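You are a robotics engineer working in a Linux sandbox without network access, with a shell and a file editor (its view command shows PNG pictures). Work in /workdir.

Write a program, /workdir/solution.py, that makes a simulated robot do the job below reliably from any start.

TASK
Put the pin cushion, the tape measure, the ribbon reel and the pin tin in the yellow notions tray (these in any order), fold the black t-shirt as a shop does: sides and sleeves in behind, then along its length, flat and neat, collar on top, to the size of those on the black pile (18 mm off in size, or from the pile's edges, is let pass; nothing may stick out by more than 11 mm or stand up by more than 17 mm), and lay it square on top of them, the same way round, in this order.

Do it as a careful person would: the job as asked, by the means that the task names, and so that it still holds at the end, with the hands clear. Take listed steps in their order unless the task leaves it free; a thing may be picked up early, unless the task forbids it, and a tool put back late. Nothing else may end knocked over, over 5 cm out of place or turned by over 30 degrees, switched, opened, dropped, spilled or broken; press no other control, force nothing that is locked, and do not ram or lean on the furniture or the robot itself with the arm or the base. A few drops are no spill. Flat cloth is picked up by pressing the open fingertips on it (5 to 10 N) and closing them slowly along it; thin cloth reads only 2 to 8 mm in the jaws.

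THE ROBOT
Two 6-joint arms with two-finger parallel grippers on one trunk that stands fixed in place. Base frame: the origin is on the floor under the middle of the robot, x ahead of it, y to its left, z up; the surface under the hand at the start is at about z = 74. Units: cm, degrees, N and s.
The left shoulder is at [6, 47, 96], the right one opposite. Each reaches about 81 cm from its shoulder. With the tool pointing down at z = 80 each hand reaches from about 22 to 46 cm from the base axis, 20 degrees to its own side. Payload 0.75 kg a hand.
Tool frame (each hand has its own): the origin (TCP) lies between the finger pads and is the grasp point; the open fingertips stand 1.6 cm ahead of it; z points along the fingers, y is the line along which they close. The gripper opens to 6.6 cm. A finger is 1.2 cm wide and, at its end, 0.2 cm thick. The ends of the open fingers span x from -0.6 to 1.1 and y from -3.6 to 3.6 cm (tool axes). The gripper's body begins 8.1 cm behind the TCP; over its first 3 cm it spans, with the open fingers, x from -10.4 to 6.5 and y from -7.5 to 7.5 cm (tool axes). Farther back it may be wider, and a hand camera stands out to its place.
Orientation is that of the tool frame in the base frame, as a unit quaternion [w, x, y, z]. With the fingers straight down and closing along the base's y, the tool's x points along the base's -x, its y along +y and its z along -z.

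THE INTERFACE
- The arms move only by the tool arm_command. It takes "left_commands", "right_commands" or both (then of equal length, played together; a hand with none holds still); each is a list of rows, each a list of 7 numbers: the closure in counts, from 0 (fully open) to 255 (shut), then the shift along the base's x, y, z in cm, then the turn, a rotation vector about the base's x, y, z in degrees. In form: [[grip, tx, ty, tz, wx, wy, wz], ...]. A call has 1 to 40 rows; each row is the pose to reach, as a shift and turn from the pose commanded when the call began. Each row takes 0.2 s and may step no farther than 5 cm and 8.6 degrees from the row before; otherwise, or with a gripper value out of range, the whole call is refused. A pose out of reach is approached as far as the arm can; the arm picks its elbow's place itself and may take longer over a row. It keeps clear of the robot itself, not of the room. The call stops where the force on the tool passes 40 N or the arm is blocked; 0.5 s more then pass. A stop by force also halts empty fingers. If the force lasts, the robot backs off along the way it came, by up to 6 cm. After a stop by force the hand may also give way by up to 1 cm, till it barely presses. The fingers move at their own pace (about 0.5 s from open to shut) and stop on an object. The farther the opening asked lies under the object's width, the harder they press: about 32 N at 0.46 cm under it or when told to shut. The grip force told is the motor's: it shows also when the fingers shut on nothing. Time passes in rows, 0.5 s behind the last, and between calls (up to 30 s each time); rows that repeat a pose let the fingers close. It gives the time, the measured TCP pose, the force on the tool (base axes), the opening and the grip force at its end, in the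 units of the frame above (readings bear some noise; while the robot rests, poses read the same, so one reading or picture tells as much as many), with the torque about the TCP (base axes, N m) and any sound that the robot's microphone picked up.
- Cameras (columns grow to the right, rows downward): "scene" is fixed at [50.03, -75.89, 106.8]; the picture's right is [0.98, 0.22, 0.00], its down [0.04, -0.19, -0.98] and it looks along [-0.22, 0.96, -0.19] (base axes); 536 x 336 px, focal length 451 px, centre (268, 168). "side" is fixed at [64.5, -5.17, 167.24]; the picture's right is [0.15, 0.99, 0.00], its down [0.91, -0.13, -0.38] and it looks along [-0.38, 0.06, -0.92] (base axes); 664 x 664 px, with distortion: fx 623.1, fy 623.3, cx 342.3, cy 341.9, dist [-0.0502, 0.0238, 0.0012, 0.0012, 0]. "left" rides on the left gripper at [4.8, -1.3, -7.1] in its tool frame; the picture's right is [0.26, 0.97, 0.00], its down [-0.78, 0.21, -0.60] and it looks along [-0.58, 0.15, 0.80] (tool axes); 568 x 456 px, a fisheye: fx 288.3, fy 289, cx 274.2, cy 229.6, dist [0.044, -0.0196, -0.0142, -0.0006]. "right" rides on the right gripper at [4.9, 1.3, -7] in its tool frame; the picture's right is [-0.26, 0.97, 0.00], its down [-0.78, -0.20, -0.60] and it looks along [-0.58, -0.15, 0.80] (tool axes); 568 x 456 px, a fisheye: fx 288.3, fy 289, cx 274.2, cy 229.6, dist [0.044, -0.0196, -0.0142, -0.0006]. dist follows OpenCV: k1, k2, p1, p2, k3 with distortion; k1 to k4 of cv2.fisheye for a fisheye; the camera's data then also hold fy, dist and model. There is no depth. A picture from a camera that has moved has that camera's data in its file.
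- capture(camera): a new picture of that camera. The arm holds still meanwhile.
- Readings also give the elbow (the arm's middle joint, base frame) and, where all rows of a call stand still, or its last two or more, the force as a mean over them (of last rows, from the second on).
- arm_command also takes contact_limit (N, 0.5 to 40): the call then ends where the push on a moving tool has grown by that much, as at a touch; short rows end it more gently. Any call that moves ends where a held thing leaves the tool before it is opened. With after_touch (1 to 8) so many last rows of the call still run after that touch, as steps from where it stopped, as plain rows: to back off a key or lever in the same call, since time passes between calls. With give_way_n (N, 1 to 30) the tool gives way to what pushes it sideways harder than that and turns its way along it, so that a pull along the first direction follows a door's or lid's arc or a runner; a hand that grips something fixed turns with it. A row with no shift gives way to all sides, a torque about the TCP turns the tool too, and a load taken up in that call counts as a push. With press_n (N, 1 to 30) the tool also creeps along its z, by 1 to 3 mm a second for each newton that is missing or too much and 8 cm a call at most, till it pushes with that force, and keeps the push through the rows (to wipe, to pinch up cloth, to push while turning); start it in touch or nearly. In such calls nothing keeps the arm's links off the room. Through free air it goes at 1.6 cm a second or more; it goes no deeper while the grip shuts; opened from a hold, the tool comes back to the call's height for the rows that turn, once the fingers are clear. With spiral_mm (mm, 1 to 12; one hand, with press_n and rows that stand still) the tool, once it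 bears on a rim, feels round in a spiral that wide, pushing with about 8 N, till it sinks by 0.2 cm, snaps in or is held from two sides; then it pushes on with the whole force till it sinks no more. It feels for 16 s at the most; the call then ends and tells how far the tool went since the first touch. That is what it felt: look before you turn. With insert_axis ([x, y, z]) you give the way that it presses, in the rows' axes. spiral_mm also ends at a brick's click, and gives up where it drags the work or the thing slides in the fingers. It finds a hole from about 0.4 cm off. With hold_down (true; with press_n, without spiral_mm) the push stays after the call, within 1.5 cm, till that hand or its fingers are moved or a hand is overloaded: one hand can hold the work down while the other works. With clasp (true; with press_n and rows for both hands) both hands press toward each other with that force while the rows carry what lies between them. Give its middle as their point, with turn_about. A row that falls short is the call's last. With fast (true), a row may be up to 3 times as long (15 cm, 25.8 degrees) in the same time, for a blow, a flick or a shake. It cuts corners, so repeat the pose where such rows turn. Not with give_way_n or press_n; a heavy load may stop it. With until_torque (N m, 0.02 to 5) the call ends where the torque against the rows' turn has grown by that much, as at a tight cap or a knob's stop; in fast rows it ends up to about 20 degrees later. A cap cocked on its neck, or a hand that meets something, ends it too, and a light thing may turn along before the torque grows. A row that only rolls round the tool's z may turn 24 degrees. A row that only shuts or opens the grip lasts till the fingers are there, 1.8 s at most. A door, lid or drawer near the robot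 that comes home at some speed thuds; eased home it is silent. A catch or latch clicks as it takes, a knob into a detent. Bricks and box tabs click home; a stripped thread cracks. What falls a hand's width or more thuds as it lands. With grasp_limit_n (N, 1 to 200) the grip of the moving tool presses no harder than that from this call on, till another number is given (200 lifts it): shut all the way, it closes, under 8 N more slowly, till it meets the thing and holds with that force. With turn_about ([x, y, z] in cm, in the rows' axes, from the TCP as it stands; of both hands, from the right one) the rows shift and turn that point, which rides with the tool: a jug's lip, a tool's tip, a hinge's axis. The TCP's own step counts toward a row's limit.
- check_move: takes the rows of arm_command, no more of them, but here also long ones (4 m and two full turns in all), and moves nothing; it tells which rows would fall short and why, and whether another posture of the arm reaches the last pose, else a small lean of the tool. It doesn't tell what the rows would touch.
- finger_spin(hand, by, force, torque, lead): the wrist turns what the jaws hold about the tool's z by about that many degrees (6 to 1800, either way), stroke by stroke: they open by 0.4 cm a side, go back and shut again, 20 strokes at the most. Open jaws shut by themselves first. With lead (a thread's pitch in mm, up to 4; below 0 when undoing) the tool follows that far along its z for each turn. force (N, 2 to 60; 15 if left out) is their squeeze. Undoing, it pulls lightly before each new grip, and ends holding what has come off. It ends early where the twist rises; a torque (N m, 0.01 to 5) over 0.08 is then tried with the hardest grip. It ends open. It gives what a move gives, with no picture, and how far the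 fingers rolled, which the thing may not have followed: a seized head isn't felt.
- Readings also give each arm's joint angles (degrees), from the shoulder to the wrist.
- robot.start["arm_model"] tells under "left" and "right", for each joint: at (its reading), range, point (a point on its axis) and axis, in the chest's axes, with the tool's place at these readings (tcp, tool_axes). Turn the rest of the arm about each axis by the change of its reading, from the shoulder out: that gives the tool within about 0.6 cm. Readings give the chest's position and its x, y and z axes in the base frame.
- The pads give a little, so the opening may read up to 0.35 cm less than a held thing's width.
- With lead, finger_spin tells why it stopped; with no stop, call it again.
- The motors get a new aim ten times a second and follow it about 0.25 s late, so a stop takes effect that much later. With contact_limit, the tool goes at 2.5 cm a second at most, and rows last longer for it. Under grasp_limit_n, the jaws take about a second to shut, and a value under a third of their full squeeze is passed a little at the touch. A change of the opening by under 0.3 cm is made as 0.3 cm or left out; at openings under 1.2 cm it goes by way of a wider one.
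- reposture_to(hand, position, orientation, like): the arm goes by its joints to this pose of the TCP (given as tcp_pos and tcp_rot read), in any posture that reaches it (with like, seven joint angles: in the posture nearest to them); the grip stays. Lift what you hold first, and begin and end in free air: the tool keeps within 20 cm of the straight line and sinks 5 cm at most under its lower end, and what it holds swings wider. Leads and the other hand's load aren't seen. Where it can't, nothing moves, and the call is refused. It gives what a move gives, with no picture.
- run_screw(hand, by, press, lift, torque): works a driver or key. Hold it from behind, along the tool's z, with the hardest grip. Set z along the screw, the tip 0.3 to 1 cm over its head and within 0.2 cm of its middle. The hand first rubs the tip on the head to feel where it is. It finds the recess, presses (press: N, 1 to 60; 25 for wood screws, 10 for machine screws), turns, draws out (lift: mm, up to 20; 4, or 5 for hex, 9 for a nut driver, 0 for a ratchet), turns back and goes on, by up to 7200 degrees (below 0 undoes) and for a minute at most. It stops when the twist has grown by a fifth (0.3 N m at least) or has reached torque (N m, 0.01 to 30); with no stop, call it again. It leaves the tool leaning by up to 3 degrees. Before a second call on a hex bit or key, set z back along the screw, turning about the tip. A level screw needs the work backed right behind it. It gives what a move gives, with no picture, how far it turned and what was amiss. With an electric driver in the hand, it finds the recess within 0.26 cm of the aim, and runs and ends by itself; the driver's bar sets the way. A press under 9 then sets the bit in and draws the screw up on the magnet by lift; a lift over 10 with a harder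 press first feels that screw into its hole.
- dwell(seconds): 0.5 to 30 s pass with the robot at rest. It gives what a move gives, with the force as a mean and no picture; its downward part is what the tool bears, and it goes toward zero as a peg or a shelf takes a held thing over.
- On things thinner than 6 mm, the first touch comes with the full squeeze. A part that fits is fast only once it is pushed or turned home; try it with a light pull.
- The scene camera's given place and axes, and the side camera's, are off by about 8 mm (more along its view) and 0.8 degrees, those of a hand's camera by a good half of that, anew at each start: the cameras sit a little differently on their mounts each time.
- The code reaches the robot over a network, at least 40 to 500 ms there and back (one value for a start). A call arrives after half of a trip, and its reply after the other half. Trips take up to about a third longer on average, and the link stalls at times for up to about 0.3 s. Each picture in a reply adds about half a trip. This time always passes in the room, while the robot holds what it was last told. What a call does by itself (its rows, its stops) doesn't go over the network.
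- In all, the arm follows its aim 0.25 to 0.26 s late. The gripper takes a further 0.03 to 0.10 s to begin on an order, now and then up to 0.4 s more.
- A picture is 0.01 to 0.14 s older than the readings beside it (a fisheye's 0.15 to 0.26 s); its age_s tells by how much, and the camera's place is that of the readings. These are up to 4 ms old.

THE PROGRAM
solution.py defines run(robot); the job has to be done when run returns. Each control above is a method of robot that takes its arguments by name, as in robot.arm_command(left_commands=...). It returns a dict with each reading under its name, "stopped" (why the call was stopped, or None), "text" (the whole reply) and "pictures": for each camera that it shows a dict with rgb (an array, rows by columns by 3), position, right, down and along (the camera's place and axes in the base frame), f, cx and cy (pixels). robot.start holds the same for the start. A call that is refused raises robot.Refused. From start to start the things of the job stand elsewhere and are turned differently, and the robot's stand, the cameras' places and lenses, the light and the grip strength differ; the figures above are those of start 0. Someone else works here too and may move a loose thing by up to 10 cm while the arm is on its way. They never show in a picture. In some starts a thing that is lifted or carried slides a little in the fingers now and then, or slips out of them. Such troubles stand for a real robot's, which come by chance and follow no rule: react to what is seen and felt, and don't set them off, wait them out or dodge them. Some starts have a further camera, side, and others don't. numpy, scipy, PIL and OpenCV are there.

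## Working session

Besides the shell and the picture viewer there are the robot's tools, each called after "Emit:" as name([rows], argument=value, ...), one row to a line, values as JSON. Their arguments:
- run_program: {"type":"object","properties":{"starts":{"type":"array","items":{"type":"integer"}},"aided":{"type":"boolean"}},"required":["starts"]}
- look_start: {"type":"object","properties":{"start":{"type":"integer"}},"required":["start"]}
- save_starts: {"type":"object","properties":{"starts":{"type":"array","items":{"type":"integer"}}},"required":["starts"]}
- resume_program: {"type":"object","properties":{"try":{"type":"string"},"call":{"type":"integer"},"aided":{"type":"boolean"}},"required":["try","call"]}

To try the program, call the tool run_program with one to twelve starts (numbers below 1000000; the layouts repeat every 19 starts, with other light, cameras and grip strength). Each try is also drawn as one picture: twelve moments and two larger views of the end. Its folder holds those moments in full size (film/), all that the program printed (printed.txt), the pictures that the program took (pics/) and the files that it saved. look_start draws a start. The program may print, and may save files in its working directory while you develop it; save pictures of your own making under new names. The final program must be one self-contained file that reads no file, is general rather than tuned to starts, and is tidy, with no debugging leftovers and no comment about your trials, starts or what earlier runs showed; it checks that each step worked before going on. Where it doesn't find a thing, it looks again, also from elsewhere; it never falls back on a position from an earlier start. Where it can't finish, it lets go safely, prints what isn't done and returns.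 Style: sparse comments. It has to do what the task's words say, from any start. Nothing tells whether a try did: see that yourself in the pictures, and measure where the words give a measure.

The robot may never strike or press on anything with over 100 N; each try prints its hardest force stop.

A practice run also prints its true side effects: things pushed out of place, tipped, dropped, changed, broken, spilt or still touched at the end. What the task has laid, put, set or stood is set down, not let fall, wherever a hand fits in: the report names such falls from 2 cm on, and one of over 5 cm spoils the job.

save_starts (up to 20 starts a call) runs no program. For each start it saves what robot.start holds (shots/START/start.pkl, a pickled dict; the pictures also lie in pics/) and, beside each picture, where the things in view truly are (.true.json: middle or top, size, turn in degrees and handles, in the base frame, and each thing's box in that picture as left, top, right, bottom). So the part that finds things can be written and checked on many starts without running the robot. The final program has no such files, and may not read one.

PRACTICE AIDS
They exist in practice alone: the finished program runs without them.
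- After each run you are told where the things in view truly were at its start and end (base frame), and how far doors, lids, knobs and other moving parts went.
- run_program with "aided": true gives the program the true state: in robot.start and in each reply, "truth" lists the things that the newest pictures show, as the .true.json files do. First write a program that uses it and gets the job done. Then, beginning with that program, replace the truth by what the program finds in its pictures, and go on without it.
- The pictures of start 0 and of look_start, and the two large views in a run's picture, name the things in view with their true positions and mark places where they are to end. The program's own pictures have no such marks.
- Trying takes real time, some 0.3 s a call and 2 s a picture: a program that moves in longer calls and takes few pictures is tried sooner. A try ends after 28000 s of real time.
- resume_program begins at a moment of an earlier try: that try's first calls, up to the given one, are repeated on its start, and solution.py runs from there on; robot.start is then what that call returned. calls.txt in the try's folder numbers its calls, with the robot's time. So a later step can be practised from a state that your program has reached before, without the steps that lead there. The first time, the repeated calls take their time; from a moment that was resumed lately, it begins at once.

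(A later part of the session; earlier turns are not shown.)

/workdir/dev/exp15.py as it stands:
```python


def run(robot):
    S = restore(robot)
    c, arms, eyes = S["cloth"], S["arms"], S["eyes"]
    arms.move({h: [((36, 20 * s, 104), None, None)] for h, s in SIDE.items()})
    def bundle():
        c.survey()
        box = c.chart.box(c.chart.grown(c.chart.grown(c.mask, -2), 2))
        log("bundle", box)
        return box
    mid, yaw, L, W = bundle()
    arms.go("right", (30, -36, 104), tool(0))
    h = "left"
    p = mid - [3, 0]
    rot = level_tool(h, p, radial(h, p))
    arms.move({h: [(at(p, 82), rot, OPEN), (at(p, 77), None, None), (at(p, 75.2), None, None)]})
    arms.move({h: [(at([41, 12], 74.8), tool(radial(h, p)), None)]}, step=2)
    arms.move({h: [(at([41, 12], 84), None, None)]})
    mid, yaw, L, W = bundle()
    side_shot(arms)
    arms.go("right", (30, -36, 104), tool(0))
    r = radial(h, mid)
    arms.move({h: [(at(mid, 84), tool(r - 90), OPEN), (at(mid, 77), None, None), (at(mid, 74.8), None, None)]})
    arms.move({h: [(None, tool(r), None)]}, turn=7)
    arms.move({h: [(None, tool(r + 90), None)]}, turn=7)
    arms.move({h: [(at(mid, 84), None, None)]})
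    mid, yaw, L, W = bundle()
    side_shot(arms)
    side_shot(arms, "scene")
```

```bash
cd /workdir; cat dev/b_vision.py dev/d_a_pile.py
```

```text
# ---------------------------------------------------------------- cameras

class Chart:
    """A grid over a part of the table, indexed [x, y]."""

    def __init__(self, x0, x1, y0, y1, cell):
        self.origin, self.cell = np.array([x0, y0], float), cell
        self.xy = np.stack(np.meshgrid(np.arange(x0, x1, cell), np.arange(y0, y1, cell), indexing="ij"), -1)
        self.x, self.y = self.xy[..., 0], self.xy[..., 1]

    @classmethod
    def around(cls, p, half, cell):
        return cls(p[0] - half, p[0] + half, p[1] - half, p[1] + half, cell)

    def disc(self, radius):
        n = int(round(radius / self.cell))
        return (np.hypot(*np.mgrid[-n:n + 1, -n:n + 1]) <= n + 0.3).astype(np.uint8)

    def grown(self, mask, by):
        change = cv2.dilate if by > 0 else cv2.erode
        return change(mask.astype(np.uint8), self.disc(abs(by))) > 0

    def area(self, mask):
        return float(mask.sum()) * self.cell ** 2

    def blobs(self, mask, least):
        """The connected parts of a mask with their holes filled, largest first."""
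        labels, count = ndimage.label(mask)
        sizes = np.bincount(labels.ravel(), minlength=count + 1)[1:] * self.cell ** 2
        return [ndimage.binary_fill_holes(labels == i + 1) for i in np.argsort(-sizes) if sizes[i] >= least]

    def box(self, mask):
        """Middle, heading of the longer side, length and width of the smallest rectangle round a mask."""
        middle, (a, b), angle = cv2.minAreaRect(self.xy[mask].astype(np.float32))
        return np.array(middle), wrap(angle + 90 * (b > a), 180), max(a, b) + self.cell, min(a, b) + self.cell

    def sample(self, image, points):
        index = (np.asarray(points, float) - self.origin) / self.cell
        return ndimage.map_coordinates(image.astype(np.float32), np.moveaxis(index, -1, 0), order=1, mode="nearest")


class Picture:
    """A picture from a hand's fisheye camera."""

    def __init__(self, data, hand, tip, rot):
        self.hand, self.rgb = hand, np.ascontiguousarray(data["rgb"])
        self.focal, self.centre = np.array([data["f"], data["fy"]]), np.array([data["cx"], data["cy"]]) - 0.5
        self.lens = np.r_[np.asarray(data["dist"])[::-1], 1.0]
        self.read_place = np.array(data["position"], float)
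        self.read_axes = np.array([data["right"], data["down"], data["along"]], float)
        turn, shift = Posture(hand, tip, rot).response(self.read_place)
        mount = rot.as_matrix()
        self.turn, self.shift = np.hstack([turn, np.radians(mount), 0 * mount]), np.hstack([shift, 0 * mount, mount])

    def correct(self, errors):
        """errors: six joint offsets, then the turn and the shift of the camera on its mount."""
        self.place = self.read_place + self.shift @ errors
        self.axes = Rot.from_rotvec(self.turn @ errors).apply(self.read_axes)

    def prepare(self, errors, clear):
        self.correct(errors)
        self.clear, self.white = clear, np.ones(3, np.float32)
        colour, seen = self.top(Chart(32, 80, -80, 45, 1.5), TABLE)
        colour = colour[seen & (colour.min(-1) > 0.55 * colour.max(-1))]
        if len(colour):
            bright = colour.sum(1)
            self.white = np.median(colour[bright >= 0.7 * np.percentile(bright, 90)], axis=0)
        return self

    def pixels(self, points):
        p = (points - self.place) @ self.axes.T
        r = np.hypot(p[..., 0], p[..., 1]) + 1e-9
        angle = np.arctan2(r, p[..., 2])
        scale = np.where(angle < 1.25, angle * np.polyval(self.lens, angle ** 2), 9.0) / r
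        return p[..., :2] * scale[..., None] * self.focal + self.centre

    def rays(self, pixels):
        p = (pixels - self.centre) / self.focal
        angle = r = np.hypot(p[:, 0], p[:, 1]) + 1e-9
        for _ in range(12):
            angle = r / np.polyval(self.lens, angle ** 2)
        return np.c_[p * (np.sin(angle) / r)[:, None], np.cos(angle)]

    def top(self, chart, z):
        """The view from above of the plane at height z: colours relative to the table's, and what is in sight."""
        uv = self.pixels(np.dstack([chart.xy, np.full(chart.x.shape, z)])).astype(np.float32)
        colour = cv2.remap(self.rgb, uv, None, cv2.INTER_LINEAR).astype(np.float32) / self.white
        return colour, cv2.remap(self.clear, uv, None, cv2.INTER_NEAREST) > 0


def matched_rays(pictures, clear):
    """Pairs of pictures and the rays, in camera axes, of features that both show."""
    sift, features = cv2.SIFT_create(600, contrastThreshold=0.02), []
    for p in pictures:
        points, codes = sift.detectAndCompute(cv2.cvtColor(p.rgb, cv2.COLOR_RGB2GRAY), clear[p.hand])
        if len(points) > 5:
            codes = np.sqrt(codes / codes.sum(1, keepdims=True))
            features.append((pictures.index(p), p.rays(np.array([k.pt for k in points])), codes))
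    pairs, rays = [], []
    for (i, rays_i, codes_i), (j, rays_j, codes_j) in combinations(features, 2):
        if norm(pictures[i].read_place - pictures[j].read_place) > 4:
            gap = np.sqrt(np.maximum(2 - 2 * codes_i @ codes_j.T, 0))
            best = gap.argmin(1)
            first, second = np.partition(gap, 1, axis=1)[:, :2].T
            for k in np.flatnonzero((first < 0.75 * second) & (gap.argmin(0)[best] == np.arange(len(best)))):
                pairs.append((i, j))
                rays.append((rays_i[k], rays_j[best[k]]))
    return np.array(pairs, int).reshape(-1, 2), np.array(rays).reshape(-1, 2, 3)


def fit_errors(pictures, clear):
    """The errors of joints and camera mounts that make matched rays meet, and how many then do."""
    pairs, rays = matched_rays(pictures, clear)
    spread = np.tile([0.5, 0.4, 0.6, 2, 2, 2, 0.4, 0.4, 0.4, 0.3, 0.3, 0.3], 2)

    def misses(errors):
        for p in pictures:
            p.correct(errors.reshape(2, 12)[HANDS.index(p.hand)])
        places, axes = np.array([p.place for p in pictures]), np.array([p.axes for p in pictures])
        a, b = np.einsum("nki,nkij->knj", rays, axes[pairs])
        base = places[pairs[:, 0]] - places[pairs[:, 1]]
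        na, nb = np.cross(base, a), np.cross(base, b)
        return pictures[0].focal[0] * (na * b).sum(1) / np.sqrt((na * na + nb * nb).sum(1))

    def cost(errors, scale):
        miss = misses(errors) / scale
        return np.r_[0.7 * np.sign(miss) * np.sqrt(np.log1p(miss ** 2)), errors / spread]

    errors = np.zeros(24)
    for scale in (8, 4, 2, 1, 0.6):
        errors = least_squares(cost, errors, args=(scale,), max_nfev=6).x
    return dict(zip(HANDS, errors.reshape(2, 12))), int((np.abs(misses(errors)) < 1).sum())


class Eyes:
    """Takes pictures with the hands' cameras, which it first calibrates together with the arms."""

    TOUR = [((38, 52, 104), 10, -5, 10), ((46, 40, 96), -50, 15, 20), ((40, 30, 108), 20, -15, 20),
            ((45, 22, 100), 60, -10, 60), ((30, 18, 94), -20, 25, -20), ((40, 20, 93), -100, 0, 0),
            ((44, 18, 97), -60, -12, -60), ((33, 14, 112), -15, 0, 0)]

    def __init__(self, arms):
        self.arms = arms

    def shot(self, hand):
        return Picture(self.arms.robot.capture(camera=hand)["pictures"][hand], hand, *self.arms.reading(hand))

    def calibrate(self):
        pictures = []
        for lift in (0, 5):
            for (x, y, z), yaw, tilt, toward in self.TOUR:
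                self.arms.move({h: [((x, s * y, z + lift), tool(s * yaw, tilt, s * toward), OPEN)]
                                for h, s in SIDE.items()}, rest=3)
                pictures += [self.shot(h) for h in HANDS]
            self.clear = {h: self.past_fingers([p.rgb for p in pictures if p.hand == h]) for h in HANDS}
            self.errors, matches = fit_errors(pictures, self.clear)
            if matches > 250:
                break
        self.arms.offsets = {h: self.errors[h][:6] for h in HANDS}
        return [p.prepare(self.errors[p.hand], self.clear[p.hand]) for p in pictures]

    @staticmethod
    def past_fingers(images):
        """The pixels that the open fingers and the lens's rim leave free: those are dark in all pictures."""
        grey = [cv2.GaussianBlur(image.max(2), (0, 0), 1.2) for image in images]
        brightest = np.max([g / np.percentile(g, 90) for g in grey], axis=0)
        blind = cv2.dilate((brightest < 0.55).astype(np.uint8), np.ones((9, 9)))
        blind[[0, 1, -2, -1], :] = blind[:, [0, 1, -2, -1]] = 1
        return 1 - blind

    def picture(self, hand):
        return self.shot(hand).prepare(self.errors[hand], self.clear[hand])

    def look(self, poses):
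        """Brings the open hands to poses {hand: (tip, rot)} and takes a picture with each."""
        self.arms.move({h: [(p, r, OPEN)] for h, (p, r) in poses.items()}, rest=2)
        return [self.picture(h) for h in poses]

    def look_at(self, hand, xy, height, yaw):
        """A picture from a camera about that high over the table, with xy between the fingers."""
        return self.look({hand: (at(xy - 0.1 * height * along(yaw), TABLE + height - 9), tool(yaw))})[0]


def shade(colour):
    return colour.mean(-1)


def pale(colour):
    return (shade(colour) > 0.6) & (colour.min(-1) > 0.75 * colour.max(-1))


def dark(colour):
    return (shade(colour) < 0.56) & (colour.max(-1) - colour.min(-1) < 0.17)


def votes(pictures, chart, z, test):
    """For each cell, the share of the pictures that see it in which it passes the test, and their number."""
    views = [p.top(chart, z) for p in pictures]
    count = np.sum([seen for _, seen in views], axis=0)
    return np.sum([test(colour) & seen for colour, seen in views], axis=0) / np.maximum(count, 1), count


def table_edges(pictures):
    """x of the table's near edge and y of its left end."""
    chart = Chart(14, 80, -45, 56, 0.25)
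    share, count = votes(pictures, chart, TABLE, lambda colour: ~dark(colour))
    top, seen = (share > 0.6) & (count > 0), count > 0
    middle = np.abs(chart.y[0]) < 40
    rows = top[:, middle].sum(1) / np.maximum(seen[:, middle].sum(1), 1)
    off = np.flatnonzero((rows < 0.3) & (chart.x[:, 0] < 42))
    near = chart.x[off[-1] + 1, 0] if len(off) else chart.x[0, 0]
    deep = chart.x[:, 0] > near + 4
    columns = top[deep].sum(0) / np.maximum(seen[deep].sum(0), 1)
    off = np.flatnonzero((columns < 0.4) & (chart.y[0] > 30))
    return near, chart.y[0, off[0] if len(off) else -1]


# ---------------------------------------------------------------- the pile

SLAB = 2.07
SQUARE = np.array([[1, 1], [1, -1], [-1, -1], [-1, 1]])


def outline(chart, mask):
    contour = max(cv2.findContours(mask.astype(np.uint8), cv2.RETR_EXTERNAL, cv2.CHAIN_APPROX_NONE)[0], key=len)
    return chart.xy[contour[:, 0, 1], contour[:, 0, 0]]


def fit_rectangle(layers, pose, size, give):
    """Pose (x, y, heading) and size of the rectangle that the nearest of each point's layers lies on."""
    def misses(v):
        off = off_square(layers, v[:2], v[2], v[3:] / 2).min(0)
        return np.r_[np.sign(off) * np.sqrt(np.log1p((off / 0.5) ** 2)), (v[3:] - size) / give]

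    v = least_squares(misses, np.r_[pose, size], max_nfev=40).x
    return v[:3], v[3:]


def pushed(pose, size, face, offset, slant, travel):
    """Pose of the pile and place of the fingertips after they have pushed a face at one point."""
    half, across = size[face % 2] / 2, size[1 - face % 2] / 2
    point, force = turned([-half, offset * across], 90 * face), along(90 * face + slant)
    turn = travel * (point[0] * force[1] - point[1] * force[0]) / Pile.GYRATION ** 2
    middle = pose[:2] + travel * np.sinc(turn / 2 / np.pi) * turned(force, pose[2] + np.degrees(turn) / 2)
    yaw = pose[2] + np.degrees(turn)
    return np.r_[middle, yaw], middle + turned(point, yaw), yaw + 90 * face


def strain(hand, xy, direction):
    """How far a push in that direction lies outside the hand's reach."""
    outward = np.cos(np.radians(direction - radial(hand, xy)))
    return max(distance(hand, xy) - 66 - (4 if outward > 0 else 12) * outward, 27 + 4 * along(direction)[0] - xy[0], 0)


class Pile:
    """The pile is beyond the left hand's reach, so it is slid to where both hands can lay the shirt on it, and back."""

    GYRATION = 9.6

    def __init__(self, arms, eyes, near, pose):
        self.arms, self.eyes, self.near = arms, eyes, near
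        self.pose, self.size, self.height = np.array(pose, float), np.array([22.6, 20.2]), 3 * SLAB
        self.slack = [0.0] * 4
        self.home = None

    def corners(self):
        return self.pose[:2] + turned(SQUARE * self.size / 2, self.pose[2])

    def view(self, hand="right"):
        yaw = radial(hand, self.pose) + 10 * SIDE[hand]
        return self.eyes.look({hand: (at(self.pose[:2] - 7 * along(yaw), TABLE + 37), tool(yaw, -6))})[0]

    def measure(self):
        """Fits the pile's box to its outline in a picture from above."""
        for _ in range(3):
            picture, before = self.view(), self.pose
            chart = Chart.around(before, 32, 0.2)
            colour, seen = picture.top(chart, TABLE)
            seen &= chart.x > self.near + 0.5
            core = chart.grown(chart.grown(ndimage.binary_fill_holes(dark(colour) | ~seen) & seen, -1.5), 1.5)
            blobs = chart.blobs(core, 150)
            if not blobs:
                raise Trouble("the pile is not to be seen")
            edge = outline(chart, min(blobs, key=lambda b: norm(chart.xy[b].mean(0) - before[:2])))
            edge = edge[chart.sample(chart.grown(seen, -1.0), edge) > 0.5]
            foot, high = picture.place[:2], picture.place[2] - TABLE
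            layers = np.array([foot + (edge - foot) * (1 - z / high) for z in (1.0, self.height / 2, self.height - 0.8)])
            self.pose, self.size = fit_rectangle(layers, before, self.size, 0.4 if self.home is None else 0.02)
            if norm(self.pose[:2] - before[:2]) < 4:
                break
        return picture

    def find(self):
        """Measures the pile where it stands; the print lies toward the fold, away from the collar."""
        picture = self.measure()
        chart = Chart.around(self.pose, 9, 0.2)
        colour, seen = picture.top(chart, TABLE + self.height)
        patch = seen & ~dark(colour) & (off_square(chart.xy, self.pose[:2], self.pose[2], 8.5) < 0)
        if chart.area(patch) > 8:
            quarters = int(round(wrap(heading(self.pose[:2] - chart.xy[patch].mean(0)) - self.pose[2]) / 90))
            self.pose[2], self.size = wrap(self.pose[2] + 90 * quarters), np.roll(self.size, quarters)
        self.home = self.pose.copy()

    def plan(self, goal, leeway):
        """The first of up to four pushes (face, offset, slant, travel) that bring the pile to a pose."""
        def cost(v, faces, turns):
            pose, terms = self.pose, []
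            for face, (offset, slant, travel) in zip(faces, v.reshape(-1, 3)):
                for share in (0, 0.5, 1):
                    end, xy, direction = pushed(pose, self.size, face, offset, slant, share * travel)
                    terms += [np.tanh(2 * travel) * min(strain(h, xy, direction) for h in HANDS),
                              max(abs(end[0] - self.near - 28) - 15, end[1] - self.leftmost, 0)]
                pose = end
                terms += [0.25 * offset, 0.025 * slant, 0.5 * (travel + 0.3) ** 0.35]
            return np.r_[terms, (pose - goal - [0, 0, turns]) / leeway]

        rest = self.pose[2] - goal[2]
        options = [(faces, rest - wrap(rest)) for faces in product(range(4), repeat=2)]
        if abs(wrap(rest)) > 50:
            first = int(round((heading(goal[:2] - self.pose[:2]) - self.pose[2]) / 90))
            for way in (1, -1):
                turns = rest + way * (-way * rest % 360)
                options += [([(first + shift - way * k) % 4 for k in ks], turns)
                            for shift in (0, -way) for ks in ((0, 1, 1), (0, 1, 2), (0, 1, 1, 2), (0, 1, 2, 2), (0, 1, 2, 3))]
        fits = []
        for faces, turns in options:
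            n = len(faces)
            fit = least_squares(cost, [0, 0, 5] * n, bounds=([-0.75, -18, 0] * n, [0.75, 18, 50] * n), x_scale=[0.2, 8, 5] * n,
                                args=(faces, turns), max_nfev=25)
            fits.append((fit.cost, [(face, *push) for face, push in zip(faces, fit.x.reshape(-1, 3))]))
        pushes = min(fits)[1]
        return next(push for push in pushes if push[3] >= 0.25 * max(p[3] for p in pushes) or push[3] > 2)

    def push(self, face, offset, slant, travel):
        """Pushes the lowest shirt, which carries the others, with the shut fingertips."""
        steps = [pushed(self.pose, self.size, face, offset, slant, t) for t in np.linspace(0, min(travel, 26 - 13 * abs(offset)), 9)]
        strains = {h: np.maximum.accumulate([strain(h, xy, direction) for _, xy, direction in steps]) for h in HANDS}
        hand = min(HANDS[::-1], key=lambda h: np.minimum(strains[h], 3).sum())
        steps = steps[:max(int((strains[hand] < 2.5).sum()), 2)]
        path = [(at(xy + (self.slack[face] - 0.5) * along(d), TABLE + 0.9), tool(d, 32), SHUT) for _, xy, d in steps]
        (start, rot, _), end = path[0], path[-1][0]
        start, end = start - at(3 * along(steps[0][2]), 0), end - at(2.5 * along(steps[-1][2]), 0)
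        self.arms.move({hand: [(at(start, TABLE + 18), rot, SHUT), (start + 3 * UP, rot, None), (start, rot, None)]})
        self.arms.move({hand: path}, step=1.5)
        self.arms.move({hand: [(end, None, None), (at(end, TABLE + 16), None, None)]})
        if hand == "left":
            self.arms.go(hand, (36, 28, 104), tool(), OPEN)
        self.pose, _, direction = steps[-1]
        expected = self.pose
        self.measure()
        short = (expected - self.pose)[:2] @ along(direction)
        self.slack[face] = float(np.clip(self.slack[face] + 0.7 * short, -1.5, 1.5))

    def slide(self, goal, leeway):
        """Pushes until the pose lies within the leeway of the goal; returns how many times the leeway is left."""
        self.leftmost = max(goal[1], self.pose[1]) + 1
        for _ in range(14):
            if norm(wrap(self.pose - goal) / leeway) < 1:
                break
            self.push(*self.plan(goal, leeway))
        return norm(wrap(self.pose - goal) / leeway)
```

```bash
cd /workdir; cat dev/d_cloth.py dev/e_fold.py dev/dbg.py dev/exp20.py dev/resume.py dev/build.sh
```

```text
# ---------------------------------------------------------------- handling cloth

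def level_tool(hand, xy, yaw, z=TABLE, least=0):
    """The orientation nearest to tool(yaw), either way round, that reaches xy with both fingertips level."""
    outward = radial(hand, xy)
    turn = wrap(yaw - outward, 180)
    for share in (1, 0.8, 0.6, 0.4, 0.2, 0):
        for tilt in range(least, 46 if share == 0 else 40, 3):
            rot = tool(outward + share * turn, tilt)
            if Posture(hand, at(xy, z), rot).lack(1.5) == 0:
                return rot
    return tool(outward, 45)


class Cloth:
    """Sees the shirt on the table, pinches it up and lets it go."""

    def __init__(self, arms, eyes, pictures, near):
        self.arms, self.eyes, self.near = arms, eyes, near
        self.chart = Chart(near + 0.3, near + 58, -55, 48, 0.3)
        chart = Chart(near + 1, near + 58, -88, 25, 0.4)
        share, count = votes(pictures, chart, TABLE + 1, lambda colour: ~pale(colour) & ~yellow(colour))
        solid = ndimage.binary_fill_holes((share > 0.85) & (count > 1))
        blobs = sorted(chart.blobs(chart.grown(chart.grown(solid, -4), 4), 120)[:2], key=lambda b: chart.y[b].mean())
        if len(blobs) < 2:
            raise Trouble("the shirt and the pile could not be told apart")
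        middle, yaw, length, width = chart.box(blobs[0])
        self.pile = Pile(arms, eyes, near, (*middle, wrap(yaw, 90)))
        self.heap = chart.xy[blobs[1]].mean(0)

    def without_pile(self, picture, chart):
        scale = (picture.place[2] - TABLE) / (picture.place[2] - TABLE - self.pile.height)
        corners = np.vstack([self.pile.corners(), picture.place[:2] + scale * (self.pile.corners() - picture.place[:2])])
        cells = cv2.convexHull(np.round((corners - chart.origin)[:, ::-1] / chart.cell).astype(np.int32))
        return ~chart.grown(cv2.fillConvexPoly(np.zeros(chart.x.shape, np.uint8), cells, 1), 1.2)

    def silhouette(self, pictures, z=TABLE + 0.3):
        """Sets the shirt's mask on the chart, and the mask of its print."""
        chart = self.chart
        black, bright = np.zeros((2, *chart.x.shape), bool)
        for p in pictures:
            colour, seen = p.top(chart, z)
            seen &= self.without_pile(p, chart)
            black |= seen & dark(colour)
            bright |= seen & ~dark(colour)
        black &= ~bright
        blobs = chart.blobs(chart.grown(chart.grown(black, -0.4), 0.4), 40)
        if not blobs:
            raise Trouble("the shirt is not to be seen")
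        self.mask = blobs[0]
        self.print = chart.grown(chart.grown(self.mask & bright, -0.6), 0.6)
        return self.mask

    def lookout(self, hand):
        return np.array([max(self.near + 9, 33), 14 * SIDE[hand], 112]), tool(-15 * SIDE[hand])

    def survey(self):
        return self.silhouette(self.eyes.look({h: self.lookout(h) for h in HANDS}))

    def pinch(self, grasps, opening=JAWS, z=TABLE, press=0.25, tilt=0):
        """grasps: {hand: (xy, yaw)}. Presses the open fingertips on the cloth and shuts them; True if all hold some."""
        down, shut = {}, {}
        for h, (xy, yaw) in grasps.items():
            rot = level_tool(h, xy, yaw, z, tilt)
            z0 = z + 0.9 * np.hypot(*rot.apply([0, 0, 1.0])[:2])
            down[h] = [(at(xy, z0 + 7), rot, counts(opening)), (at(xy, z0 + 2), rot, None), (at(xy, z0 + 0.6), rot, None),
                       (at(xy, z0 - press), rot, None)]
            shut[h] = [(at(xy, z0 - press - 0.03 * s), None, counts(opening * (1 - s))) for s in (0.2, 0.4, 0.6, 0.8, 1)]
        self.arms.move(down)
        self.arms.move(shut, rest=1, grasp_limit_n=200)
        return all(self.arms.width(h) > 0.04 for h in grasps)

    def let_go(self, hands, opening=4.0, lift=7.0):
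        self.arms.move({h: [(None, None, counts(opening)), (self.arms.aim[h][0] + lift * UP, None, None)] for h in hands})

    def corner(self, direction):
        """The place to pinch at the silhouette's far end in a direction."""
        edge = outline(self.chart, self.mask)
        tip = edge[np.argmax(edge @ direction)]
        around = self.mask & (np.linalg.norm(self.chart.xy - tip, axis=-1) < 4)
        inward = unit(self.chart.xy[around].mean(0) - tip)
        return tip + 1.6 * inward, heading(inward)

    def trail(self, hand):
        """Lets the shirt hang from one hand and draws it out over the table; returns where to pinch its lowest point."""
        s, free, arms = SIDE[hand], other(hand), self.arms
        x = self.near + 18
        top, end = np.array([x, -4 * s, 131]), np.array([x - 9, 36 * s, 90])
        rot = tool(radial(hand, top), 50)
        arms.move({hand: [(arms.aim[hand][0] + 8 * UP, None, None), (top, rot, None), STILL, STILL, (top - 7 * UP, None, None),
                          (end, tool(radial(hand, end), 15), None)],
                   free: [(at(arms.aim[free][0], max(arms.aim[free][0][2], 96)), None, OPEN), ((x - 12, -36 * s, 104), tool(), None),
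                          STILL, STILL, STILL, ((x - 4, -9 * s, 101), tool(40 * s), None)]}, rest=2)
        self.silhouette([self.eyes.picture(free)])
        xy, yaw = self.corner(unit(top[:2] - end[:2]))
        return xy, yaw, arms.tip(hand)

    def take_from_heap(self):
        hand = "right" if self.heap[1] < 0 else "left"
        picture = self.eyes.look_at(hand, self.heap, 38, 10 * -SIDE[hand])
        edge = outline(self.chart, self.silhouette([picture]))
        middle = self.chart.xy[self.mask].mean(0)
        edge = edge[np.linalg.norm(edge - SHOULDER[hand][:2], axis=1) < 66]
        tip = edge[np.argmax(np.linalg.norm(edge - middle, axis=1))]
        self.pinch({hand: self.corner(unit(tip - middle))})
        return hand


# ---------------------------------------------------------------- folding

def inward(hand, yaw, tilt=24):
    """Closing along the heading yaw and leaning off the other hand, so that the two fit side by side."""
    return tool(yaw - 90 * SIDE[hand], tilt)


class Frame:
    """A place and a heading on the table; points in it are given as (ahead, left)."""

    def __init__(self, origin, yaw):
        self.origin, self.yaw = np.array(origin[:2], float), yaw

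    def place(self, ahead, left):
        return self.origin + turned([ahead, left], self.yaw)

    def local(self, points):
        return turned(points - self.origin, -self.yaw)


class Folder(Cloth):

    def pegs(self, grasps, depth=1.8, margin=0.8, z=TABLE):
        """grasps: {hand: (place on an edge, heading into the cloth, rot)}. Pinches the edge from outside."""
        down, shut, opening = {}, {}, depth + margin
        for h, (edge, into, rot) in grasps.items():
            closing = rot.apply([0, 1.0, 0])
            closing *= np.sign(closing[:2] @ along(into))
            onward = at(unit(closing[:2]), 0)
            outer = at(edge, z - 0.2 + 0.9 * abs(rot.apply([1.0, 0, 0])[2])) - margin * onward
            down[h] = [(outer + opening / 2 * closing + dz * UP, rot, counts(opening)) for dz in (7, 2.2, 0.8, 0)]
            shut[h] = [(outer + 0.75 * s * opening * onward + (1 - s) * opening / 2 * closing - 0.03 * s * UP, None, counts(opening * (1 - s)))
                       for s in (0.25, 0.5, 0.75, 1)]
        self.arms.move(down)
        self.arms.move(shut, rest=1, grasp_limit_n=200)
        return all(self.arms.width(h) > 0.04 for h in grasps)

    def pat(self, pats, z=TABLE):
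        """pats: {hand: [(xy, rot)]}. Presses the open fingertips down there to set the creases."""
        paths = {h: [] for h in pats}
        for h in pats:
            for xy, rot in pats[h]:
                lean = 0.9 * norm(leaning(h, at(xy, z), rot).apply([0, 0, 1.0])[:2])
                paths[h] += [(at(xy, z + lean + dz), rot, counts(5.0)) for dz in (5.5, 1.5, -0.3, -0.3, 5.5)]
        self.arms.move(paths)

    def outline_frame(self, yaw, size):
        """Frame in the middle of the oblong silhouette, with its length and its width."""
        chart = self.chart
        core = chart.grown(chart.grown(self.mask, -2), 2)
        middle, angle, *_ = chart.box(core)
        pose, size = fit_rectangle(outline(chart, self.mask)[None], (*middle, yaw + wrap(angle - yaw, 90)), np.array(size), 3.0)
        frame = Frame(pose, pose[2])
        ahead = frame.local(chart.xy[self.mask])[:, 0]
        return Frame(frame.place((ahead.max() + ahead.min()) / 2, 0), pose[2]), np.ptp(ahead) + chart.cell, size[1] + chart.cell

    def end_of(self, frame, left, sign):
        """How far ahead (sign 1) or back (sign -1) the silhouette reaches on a line along the frame."""
        points = frame.local(self.chart.xy[self.mask])
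        return sign * ((sign * points[np.abs(points[:, 1] - left) < 0.7, 0]).max() + self.chart.cell / 2)

    def fold_lengthwise(self):
        arms = self.arms
        self.survey()
        frame, length, width = self.outline_frame(0, (46, 21))
        lefts = {h: s * (width / 2 - 2.2) for h, s in SIDE.items()}
        hem = {h: self.end_of(frame, lefts[h], -1) for h in HANDS}
        log("strip", frame.origin, frame.yaw, length, width, hem)
        self.pegs({h: (frame.place(hem[h], lefts[h]), frame.yaw, inward(h, frame.yaw)) for h in HANDS}, 2.0)
        line = Frame(frame.place((24 - frame.origin[0]) / along(frame.yaw)[0], 0), frame.yaw)
        top = length / 2 - np.mean(list(hem.values())) - 10.5
        self.carry(lefts, [(line, 2.5, 5), (line, -1, 20), (line, 0.3 * top, 20), (line, top - 12, 14)], rest=2)
        line, top = self.collar_end(line, top)
        self.carry(lefts, [(line, top - 6, 9), (line, top - 1.5, 4), (line, top + 0.2, 1.8)], step=2)
        self.lay_down(HANDS, line.yaw)

    def carry(self, lefts, points, step=3.0, **options):
        """Moves both hands side by side through points (frame, ahead, height over the table)."""
        return self.arms.move({h: [(at(f.place(ahead, lefts[h]), TABLE + z), inward(h, f.yaw), None) for f, ahead, z in points]
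                               for h in HANDS}, step=step, **options)

    def lay_down(self, hands, onward):
        """Opens the fingers and strokes the pinched edge flat in a heading."""
        stroke = at(along(onward), 0)
        self.arms.move({h: [(None, None, counts(2.4)), (self.arms.aim[h][0] + 2.5 * stroke, None, None),
                            (self.arms.aim[h][0] + 3.5 * stroke + 2 * UP, None, None), (self.arms.aim[h][0] + 3.5 * stroke + 7 * UP, None, None)]
                        for h in hands}, step=2.5)

    def collar_end(self, line, top):
        """Looks past the held hem: the line through the middle of the shoulders, and how far along it the collar ends."""
        chart = Chart(top - 6, top + 6, -15, 15, 0.2)
        window = Chart(0, 1, 0, 1, 0.2)
        window.xy, window.x = line.origin + turned(chart.xy, line.yaw), chart.x
        black = np.ones(chart.x.shape, bool)
        for h in HANDS:
            colour, seen = self.eyes.picture(h).top(window, TABLE + 0.5)
            black &= dark(colour) | ~seen
        points = chart.xy[chart.blobs(chart.grown(chart.grown(black, -0.2), 0.2), 1)[0]]
        end = points[:, 0].max()
        band = points[np.abs(points[:, 0] - end + 3.8) < 0.6, 1]
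        log("collar end", top, end, band.min(), band.max(), line.place(end, (band.min() + band.max()) / 2))
        if abs(end - top) > 5 or not 17 < np.ptp(band) < 24:
            return line, top
        return Frame(line.place(0, (band.min() + band.max()) / 2), line.yaw), end

    def bundle(self, yaw=0.0):
        self.survey()
        frame, length, width = self.outline_frame(yaw, (24, 21))
        log("bundle", frame.origin, frame.yaw, length, width)
        return frame, length, width

    def set_aside(self):
        """Sets the side creases, then slides the folded shirt to the left under a light press."""
        arms, hand = self.arms, "left"
        frame, length, width = self.bundle()
        self.pat({h: [(frame.place(a, s * (width / 2 - 1.3)), inward(h, frame.yaw)) for a in (length / 2 - 4.5, length / 2 - 13.5)]
                  for h, s in SIDE.items()})
        arms.go("right", (32, -32, 100), tool(), OPEN)
        spot = np.array([max(self.near + 18, 52), 12.0])
        rot = level_tool(hand, frame.origin, radial(hand, frame.origin))
        arms.move({hand: [(at(frame.origin, TABLE + z), rot, OPEN) for z in (8, 3, 1.1)]
                   + [(at(spot, TABLE + z), Rot.from_euler("z", -frame.yaw / 2, degrees=True) * rot, None) for z in (1.0, 8)]}, step=3)
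        arms.go(hand, (36, 28, 104), tool(), OPEN)

    def lay_on_pile(self):
        arms, pile = self.arms, self.pile
        frame, length, width = self.bundle()
        lefts = {h: s * (width / 2 - 2.6) for h, s in SIDE.items()}
        self.pegs({h: (frame.place(self.end_of(frame, lefts[h], -1), lefts[h]), frame.yaw, swing(frame.yaw, 25) * inward(h, frame.yaw))
                   for h in HANDS}, 2.4, 0.9)
        goal, hang, top = Frame(pile.pose, wrap(pile.pose[2] - 180)), 24.0, pile.height
        end = length / 2 - 1.4
        self.carry(lefts, [(frame, -length / 2 + 1.5 + 0.6 * z, z) for z in (4, 12, 20)] + [(frame, 2, top + hang + 3),
                           (goal, end - hang - 4, top + hang + 2)], rest=2)
        side_shot(arms, "scene")
        self.carry(lefts, [(goal, end - 14, top + 12)], step=2.5)
        side_shot(arms, "scene")
        self.carry(lefts, [(goal, end - 6, top + 4), (goal, end - 3, top + 2.4), (goal, end, top + 1.8)], step=2)
        side_shot(arms, "scene")
        self.lay_down(HANDS, goal.yaw)
        return goal


import time as _time, pickle as _pickle
_T0 = _time.time()
_N = [0]
_DATA = []
_TRUTH = {}
_LAST = []
def _fmt(x):
    if isinstance(x, (np.ndarray, float, np.floating)): return np.round(x, 2).tolist()
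    if isinstance(x, (tuple, list)): return [_fmt(v) for v in x]
    if isinstance(x, dict): return {k: _fmt(v) for k, v in x.items()}
    return x
def log(*a):
    with open("log.txt", "a") as f:
        print("[%4.0f]" % (_time.time() - _T0), *[_fmt(x) for x in a], file=f)
def _keep(name, *what):
    with open(name, "ab") as f:
        _pickle.dump(what, f)
_play0 = Arms.play
_STATE = {}
def _snapshot():
    out = {}
    for k, o in _STATE.items():
        out[k] = (type(o).__name__, {a: v for a, v in vars(o).items() if a not in ("robot", "arms", "eyes", "clear", "check", "mask", "print", "pictures", "notions", "pile")})
        d = out[k][1]
        if "reply" in d: d["reply"] = {a: v for a, v in d["reply"].items() if a not in ("pictures", "truth", "text", "arm_model")}
        if "chart" in d: c = d["chart"]; d["chart"] = (c.x[0, 0], c.x[-1, 0] + c.cell / 2, c.y[0, 0], c.y[0, -1] + c.cell / 2, c.cell)
    _keep("state.pkl", _N[0], out)
def restore(robot, **classes):
    import base64
    n, state, (e, cl) = _pickle.loads(base64.b64decode(_RESUME))
    _N[0] = n
    _keep("calib.pkl", e, cl)
    for k, (cls, d) in state.items():
        o = _STATE[k] = object.__new__(classes.get(k) or globals()[cls])
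        vars(o).update(d)
        if "chart" in d: o.chart = Chart(*d["chart"])
    for k, o in _STATE.items():
        if k != "arms": o.arms = _STATE["arms"]
        if k not in ("arms", "eyes"): o.eyes = _STATE["eyes"]
    if "pile" in _STATE: _STATE["cloth"].pile = _STATE["pile"]
    _STATE["arms"].robot = robot
    vars(_STATE["arms"]).setdefault("unsure", set(HANDS))
    _STATE["eyes"].clear = {h: cv2.imdecode(np.frombuffer(c, np.uint8), 0) for h, c in cl.items()}
    return _STATE
def begin(robot, cls):
    arms = _STATE["arms"] = Arms(robot)
    eyes = _STATE["eyes"] = Eyes(arms)
    pictures = eyes.calibrate()
    near, left_end = table_edges(pictures)
    notions = _STATE["notions"] = Notions(arms, eyes, pictures, near, left_end)
    cloth = _STATE["cloth"] = cls(arms, eyes, pictures, near)
    _STATE["pile"] = cloth.pile
    log("table", near, left_end, "pile", cloth.pile.pose, "heap", cloth.heap)
    arms.go("right", (30, -40, 108), tool(0))
    notions.clear_away()
    arms.go("left", (32, 34, 104), tool(0))
    log("NOTIONS DONE")
    return _STATE
def _play1(self, rows, options):
    before = dict(self.sent)
    ok = _play0(self, rows, options)
    _N[0] += 1
    for h in rows[-1]:
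        p, r = self.aim[h]
        log("#%d t=%.1f" % (_N[0], self.reply["time_s"]), h[0], len(rows), "to", np.round(p, 1), "tilt %d" % np.degrees(np.arccos(min(1, -r.as_matrix()[2, 2]))), "err", np.round(self.tip(h) - p, 1),
            "F", np.round(self.reply[h + "_force"]).astype(int), "w", self.width(h), options or "", self.reply["stopped"] or "", "" if ok else "NOTOK")
    if not ok or "out of reach" in self.reply["text"] or "sound" in self.reply["text"]:
        log("TEXT", [l for l in self.reply["text"].split("\n") if not l.startswith(("left_", "right_", "chest", "time_s", "left j", "right j"))])
    _keep("moves.pkl", _N[0], before, rows, {k: v for k, v in self.reply.items() if k not in ("pictures", "truth")}, dict(self.sent), dict(self.grip))
    _snapshot()
    return ok
Arms.play = _play1
def _shot1(self, hand):
    reply = self.arms.robot.capture(camera=hand)
    _LAST[:] = reply.get("truth", [])
    _N[0] += 1
    for t in reply.get("truth", []):
        _TRUTH[t["name"]] = t
    t = [x for x in reply.get("truth", []) if x["name"] == "black t-shirt"]
    log("#%d pic" % _N[0], hand, t and {k: t[0].get(k) for k in ("own_corners", "neck", "lies_open", "top_z")} or "")
    _keep("shots.pkl", _N[0], hand, {k: v for k, v in reply["pictures"][hand].items() if k != "rgb"}, self.arms.reading(hand), reply.get("truth"))
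    return Picture(reply["pictures"][hand], hand, *self.arms.reading(hand))
Eyes.shot = _shot1
_fit0 = fit_errors
def fit_errors(pictures, clear):
    e, n = _fit0(pictures, clear)
    log("calib", n, e)
    _keep("calib.pkl", e, {h: cv2.imencode(".png", c)[1].tobytes() for h, c in clear.items()})
    return e, n
def side_shot(arms, cam="side"):
    reply = arms.robot.capture(camera=cam)
    _N[0] += 1
    for t in reply.get("truth", []):
        _TRUTH[t["name"]] = t
    t = [x for x in reply.get("truth", []) if x["name"] == "black t-shirt"]
    log("#%d pic" % _N[0], cam, t and {k: t[0].get(k) for k in ("own_corners", "neck", "lies_open", "top_z")} or "")
_measure0, _push0 = Pile.measure, Pile.push
def _measure1(self):
    p = _measure0(self)
    log("PILE", self.pose, self.size, self.slack, [t["centre"][:2] + [t["yaw"] + 90] for t in _LAST if "folded" in t["name"]])
    return p
def _push1(self, *a):
    log("PUSH", a, "expect", pushed(self.pose, self.size, *a[:3], min(a[3], 24))[0])
    _push0(self, *a)
Pile.measure, Pile.push = _measure1, _push1


def run(robot):
    S = restore(robot, cloth=Folder)
    c, arms, eyes = S["cloth"], S["arms"], S["eyes"]
    c.pile = S["pile"] = Pile(arms, eyes, c.near, (*c.pile.mean(0), 30))
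    c.fold_lengthwise()
    c.set_aside()
    side_shot(arms)
    c.pile.find()
    log("left", c.pile.slide(np.array([43, -19, 210.]), np.array([2.5, 2, 9])))
    goal = c.lay_on_pile()
    eyes.look({h: c.lookout(h) for h in HANDS})
    side_shot(arms)
    side_shot(arms, "scene")
    top = TABLE + c.pile.height
    c.pat({h: [(goal.place(10.5, s * 7.5), tool(goal.yaw - 30 * s, 15, goal.yaw - 90 * s))] for h, s in SIDE.items()}, top)
    arms.go("left", (36, 28, 104), tool(), OPEN)
    c.pat({"right": [(goal.place(a, 0), tool(goal.yaw)) for a in (10.5, 0)]}, top)
    eyes.look({h: c.lookout(h) for h in HANDS})
    side_shot(arms)
    side_shot(arms, "scene")
"""usage: resume.py RUNDIR CALL exp.py -> builds solution.py with the state after that call"""
import sys,pickle,base64,subprocess
def recs(f):
    out=[]
    with open(f,'rb') as fh:
        while True:
            try: out.append(pickle.load(fh))
            except EOFError: return out
d,n=sys.argv[1],int(sys.argv[2])
st=[s for s in recs(d+'/state.pkl') if s[0]<=n][-1][1]
open('/workdir/dev/_resume.py','w').write('\n_RESUME = %r\n'%base64.b64encode(pickle.dumps((n,st,recs(d+'/calib.pkl')[-1]))))
subprocess.run(['/workdir/dev/build.sh','_resume.py']+sys.argv[3:],check=True)
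#!/bin/sh
cd /workdir/dev
cat a_motion.py b_vision.py c_notions.py $(ls d_*.py e_*.py 2>/dev/null) dbg.py "$@" > ../solution.py
python -m py_compile ../solution.py
```

View /workdir/runs/028_start12/film.png

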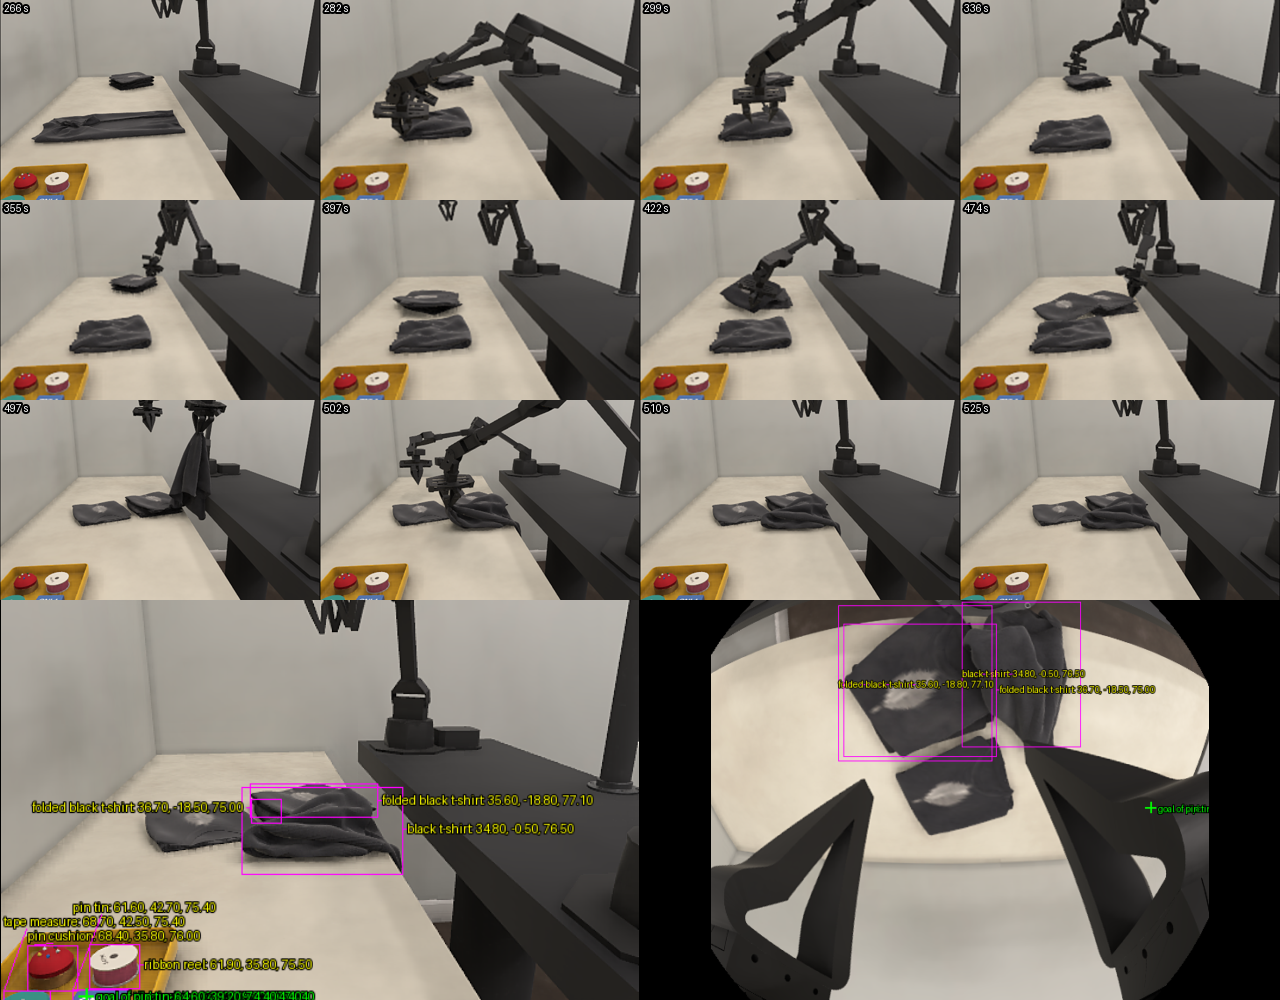

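```bash
cd /workdir; grep -v "pic " runs/028_start12/log.txt | sed -n '/PILE/,$p' | sed -e "s/, /,/g; s/^\[ *[0-9]*\] //" | cut -c1-150 | head -48; grep -n -A22 "def turn_round" dev/exp15.py dev/old/* 2>/dev/null | head -40; grep -n "twist\|turn" dev/exp15.py | head
```

```text
PILE [46.75,-63.53,30.84] [22.41,20.12] [0.0,0.0,0.0,0.0] [[46.2,-64.0,32.0],[46.7,-64.5,33.0],[46.9,-63.7,30.0]]
PUSH [0,-0.52,2.79,42.75] expect [54.99,-42.55,100.69]
#170 t=317.8 r 15 to [36.8,-75.6,74.9] tilt 32 err [-0.4,0.6,-0.2] F [-2,2,2] w 0.0   
#171 t=319.1 r 26 to [60.1,-59.2,74.9] tilt 31 err [-22.3,-15.4,-0.2] F [0,0,-1] w 0.0  stopped in row 4 (right hand): the force on the tool passed it
TEXT ['stops so far: 3,the hardest at 40 N','stopped in row 4 (right hand): the force on the tool passed its limit at 40 N (the readings are from afte
#172 t=320.2 r 12 to [60.0,-61.7,90.0] tilt 32 err [-20.5,-12.5,-15.3] F [2,0,0] w 0.01  stopped in row 3 (right hand): the force on the tool passed i
TEXT ['stops so far: 4,the hardest at 40 N','stopped in row 3 (right hand): the force on the tool passed its limit at 40 N (the readings are from afte
#173 t=323.7 r 14 to [48.6,-46.0,111.0] tilt 5 err [-0.6,-0.3,-0.2] F [-6,0,-2] w 6.59   
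#175 t=325.9 r 6 to [41.7,-57.2,111.0] tilt 5 err [0.1,0.1,0.2] F [4,0,3] w 6.59   
PILE [47.14,-60.86,115.94] [22.39,20.15] [0.0,0.0,0.0,0.0] [[49.9,-60.8,31.0],[48.6,-62.5,31.0],[48.0,-62.5,30.0]]
PUSH [0,-0.68,-5.59,4.79] expect [44.61,-56.83,139.51]
#177 t=336.4 r 26 to [59.1,-69.7,74.9] tilt 20 err [-0.0,0.1,0.2] F [0,0,1] w 0.0   
#178 t=339.3 r 11 to [56.8,-58.2,74.9] tilt 22 err [0.2,-0.2,0.1] F [-2,2,1] w 0.0   
#179 t=341.1 r 6 to [58.7,-59.9,90.0] tilt 16 err [0.2,0.0,-0.1] F [1,0,-2] w 0.0   
#180 t=346.8 r 25 to [38.2,-54.0,111.0] tilt 5 err [-0.1,-0.1,0.3] F [0,0,-1] w 6.59   
PILE [43.56,-56.03,135.81] [22.37,20.16] [1.5,0.0,0.0,0.0] [[44.9,-55.1,55.0],[44.1,-57.1,56.0],[44.0,-57.5,54.0]]
PUSH [3,-0.4,7.87,39.62] expect [49.16,-33.32,180.77]
#182 t=354.7 r 16 to [37.3,-68.9,74.9] tilt 32 err [-0.0,0.2,-0.0] F [-1,1,1] w 0.0   
#183 t=360.8 r 27 to [52.9,-47.4,74.9] tilt 31 err [-0.1,-0.2,-0.0] F [-3,0,1] w 0.0   
#184 t=362.7 r 6 to [52.7,-49.9,90.0] tilt 31 err [-0.0,-0.1,0.0] F [1,0,-1] w 0.0   
#185 t=366.1 r 14 to [42.5,-36.9,111.0] tilt 5 err [-0.2,-0.2,-0.1] F [-4,-1,-2] w 6.59   
PILE [53.06,-36.02,171.26] [22.36,20.16] [0.57,0.0,0.0,0.0] [[54.1,-34.0,84.0],[55.1,-35.9,85.0],[55.3,-36.1,84.0]]
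PUSH [3,-0.59,18.0,19.92] expect [43.55,-18.97,211.03]
#187 t=371.2 r 17 to [57.5,-51.0,74.9] tilt 31 err [-0.1,0.0,0.2] F [-2,0,1] w 0.0   
#188 t=375.5 r 18 to [55.8,-26.8,74.9] tilt 31 err [0.2,-0.3,0.1] F [-4,-1,0] w 0.0   
#189 t=377.4 r 6 to [57.0,-29.0,90.0] tilt 31 err [0.1,-0.1,-0.1] F [1,0,-1] w 0.0   
#190 t=381.3 r 16 to [38.4,-23.0,111.0] tilt 5 err [0.0,-0.1,-0.1] F [-3,-2,-3] w 6.59   
#192 t=383.1 r 4 to [44.4,-19.5,111.0] tilt 2 err [-0.1,-0.1,-0.0] F [-4,-3,-3] w 6.59   
PILE [50.25,-16.22,202.25] [22.34,20.19] [0.57,0.0,0.0,-0.53] [[48.1,-15.3,108.0],[49.1,-16.4,109.0],[49.1,-16.5,109.0]]
PUSH [1,-0.39,-18.0,8.14] expect [53.31,-23.62,238.77]
#194 t=388.5 r 19 to [41.1,-5.3,74.9] tilt 28 err [-0.3,0.3,0.3] F [0,1,1] w 0.0   
#195 t=393.0 r 19 to [42.0,-21.8,74.9] tilt 31 err [0.0,0.2,0.0] F [2,3,-2] w 0.0   
#196 t=394.6 r 5 to [39.9,-20.5,90.0] tilt 31 err [0.1,-0.0,-0.1] F [0,0,-2] w 0.0   
#197 t=397.3 r 10 to [46.6,-25.6,111.0] tilt 1 err [0.2,-0.1,-0.1] F [-5,-3,-4] w 6.59   
PILE [54.65,-21.11,237.72] [22.34,20.2] [0.57,0.0,0.0,-1.14] [[54.6,-18.4,179.0],[57.9,-25.2,146.0],[55.4,-24.0,140.0]]
PUSH [3,0.07,18.0,7.94] expect [47.43,-17.9,218.41]
#199 t=403.7 r 24 to [66.7,-29.7,74.9] tilt 28 err [1.1,-0.7,1.9] F [2,-2,13] w 0.0   
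#200 t=406.6 r 11 to [54.1,-27.6,74.9] tilt 31 err [1.3,-1.1,1.7] F [10,-2,8] w 0.0   
#201 t=408.4 r 6 to [55.6,-29.6,90.0] tilt 31 err [-0.0,-0.0,-0.1] F [0,0,-1] w 0.0   
#202 t=412.5 r 17 to [41.1,-20.9,111.0] tilt 4 err [0.1,-0.1,0.1] F [-4,-3,-3] w 6.59   
PILE [49.03,-15.15,208.58] [22.35,20.21] [0.57,0.11,0.0,-1.14] [[51.2,-12.6,146.0],[51.2,-20.1,113.0],[47.9,-16.4,113.0]]
PUSH [1,0.63,-18.0,10.73] expect [48.77,-25.8,184.61]
#204 t=417.9 r 19 to [48.8,0.1,74.9] tilt 37 err [0.7,0.4,2.1] F [1,1,15] w 0.0   
#205 t=422.4 r 19 to [55.0,-14.8,74.9] tilt 27 err [-0.2,1.7,1.3] F [-3,1,9] w 0.0   
#206 t=424.1 r 5 to [54.8,-12.3,90.0] tilt 29 err [0.1,0.1,-0.1] F [0,0,-2] w 0.0   
#207 t=428.4 r 18 to [42.1,-27.8,111.0] tilt 5 err [-0.1,-0.1,0.2] F [-4,-2,-2] w 6.59   
PILE [48.93,-27.72,184.99] [22.36,20.22] [0.57,0.11,0.0,-1.5] [[49.0,-33.1,90.0],[57.4,-23.7,155.0],[47.3,-28.0,91.0]]
PUSH [3,-0.6,14.66,10.37] expect [43.43,-19.02,210.33]
11:        return box
25:    arms.move({h: [(None, tool(r), None)]}, turn=7)
26:    arms.move({h: [(None, tool(r + 90), None)]}, turn=7)
```

```bash
cd /workdir; ls runs/028_start12/film runs/028_start12/pics | head -60; python - <<'E'
import cv2,glob,numpy as np
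fs=sorted(glob.glob('runs/028_start12/film/*'))
print([ (f,cv2.imread(f).shape) for f in fs][:3])
E
```

```text
runs/028_start12/film:
00_266s.png
01_282s.png
02_299s.png
03_336s.png
04_355s.png
05_397s.png
06_422s.png
07_474s.png
08_497s.png
09_502s.png
10_510s.png
11_525s.png

runs/028_start12/pics:
186_scene.json
186_scene.png
188_left.json
188_left.png
189_right.json
189_right.png
193_left.json
193_left.png
194_right.json
194_right.png
199_left.json
199_left.png
200_right.json
200_right.png
206_side.json
206_side.png
208_right.json
208_right.png
214_right.json
214_right.png
216_right.json
216_right.png
222_right.json
222_right.png
228_right.json
228_right.png
234_right.json
234_right.png
236_right.json
236_right.png
242_right.json
242_right.png
247_right.json
247_right.png
253_right.json
253_right.png
258_right.json
258_right.png
264_right.json
264_right.png
269_right.json
269_right.png
275_right.json
275_right.png
277_left.json
[('runs/028_start12/film/00_266s.png', (400, 640, 3)), ('runs/028_start12/film/01_282s.png', (400, 640, 3)), ('runs/028_start12/film/02_299s.png', (400, 640, 3))]
```

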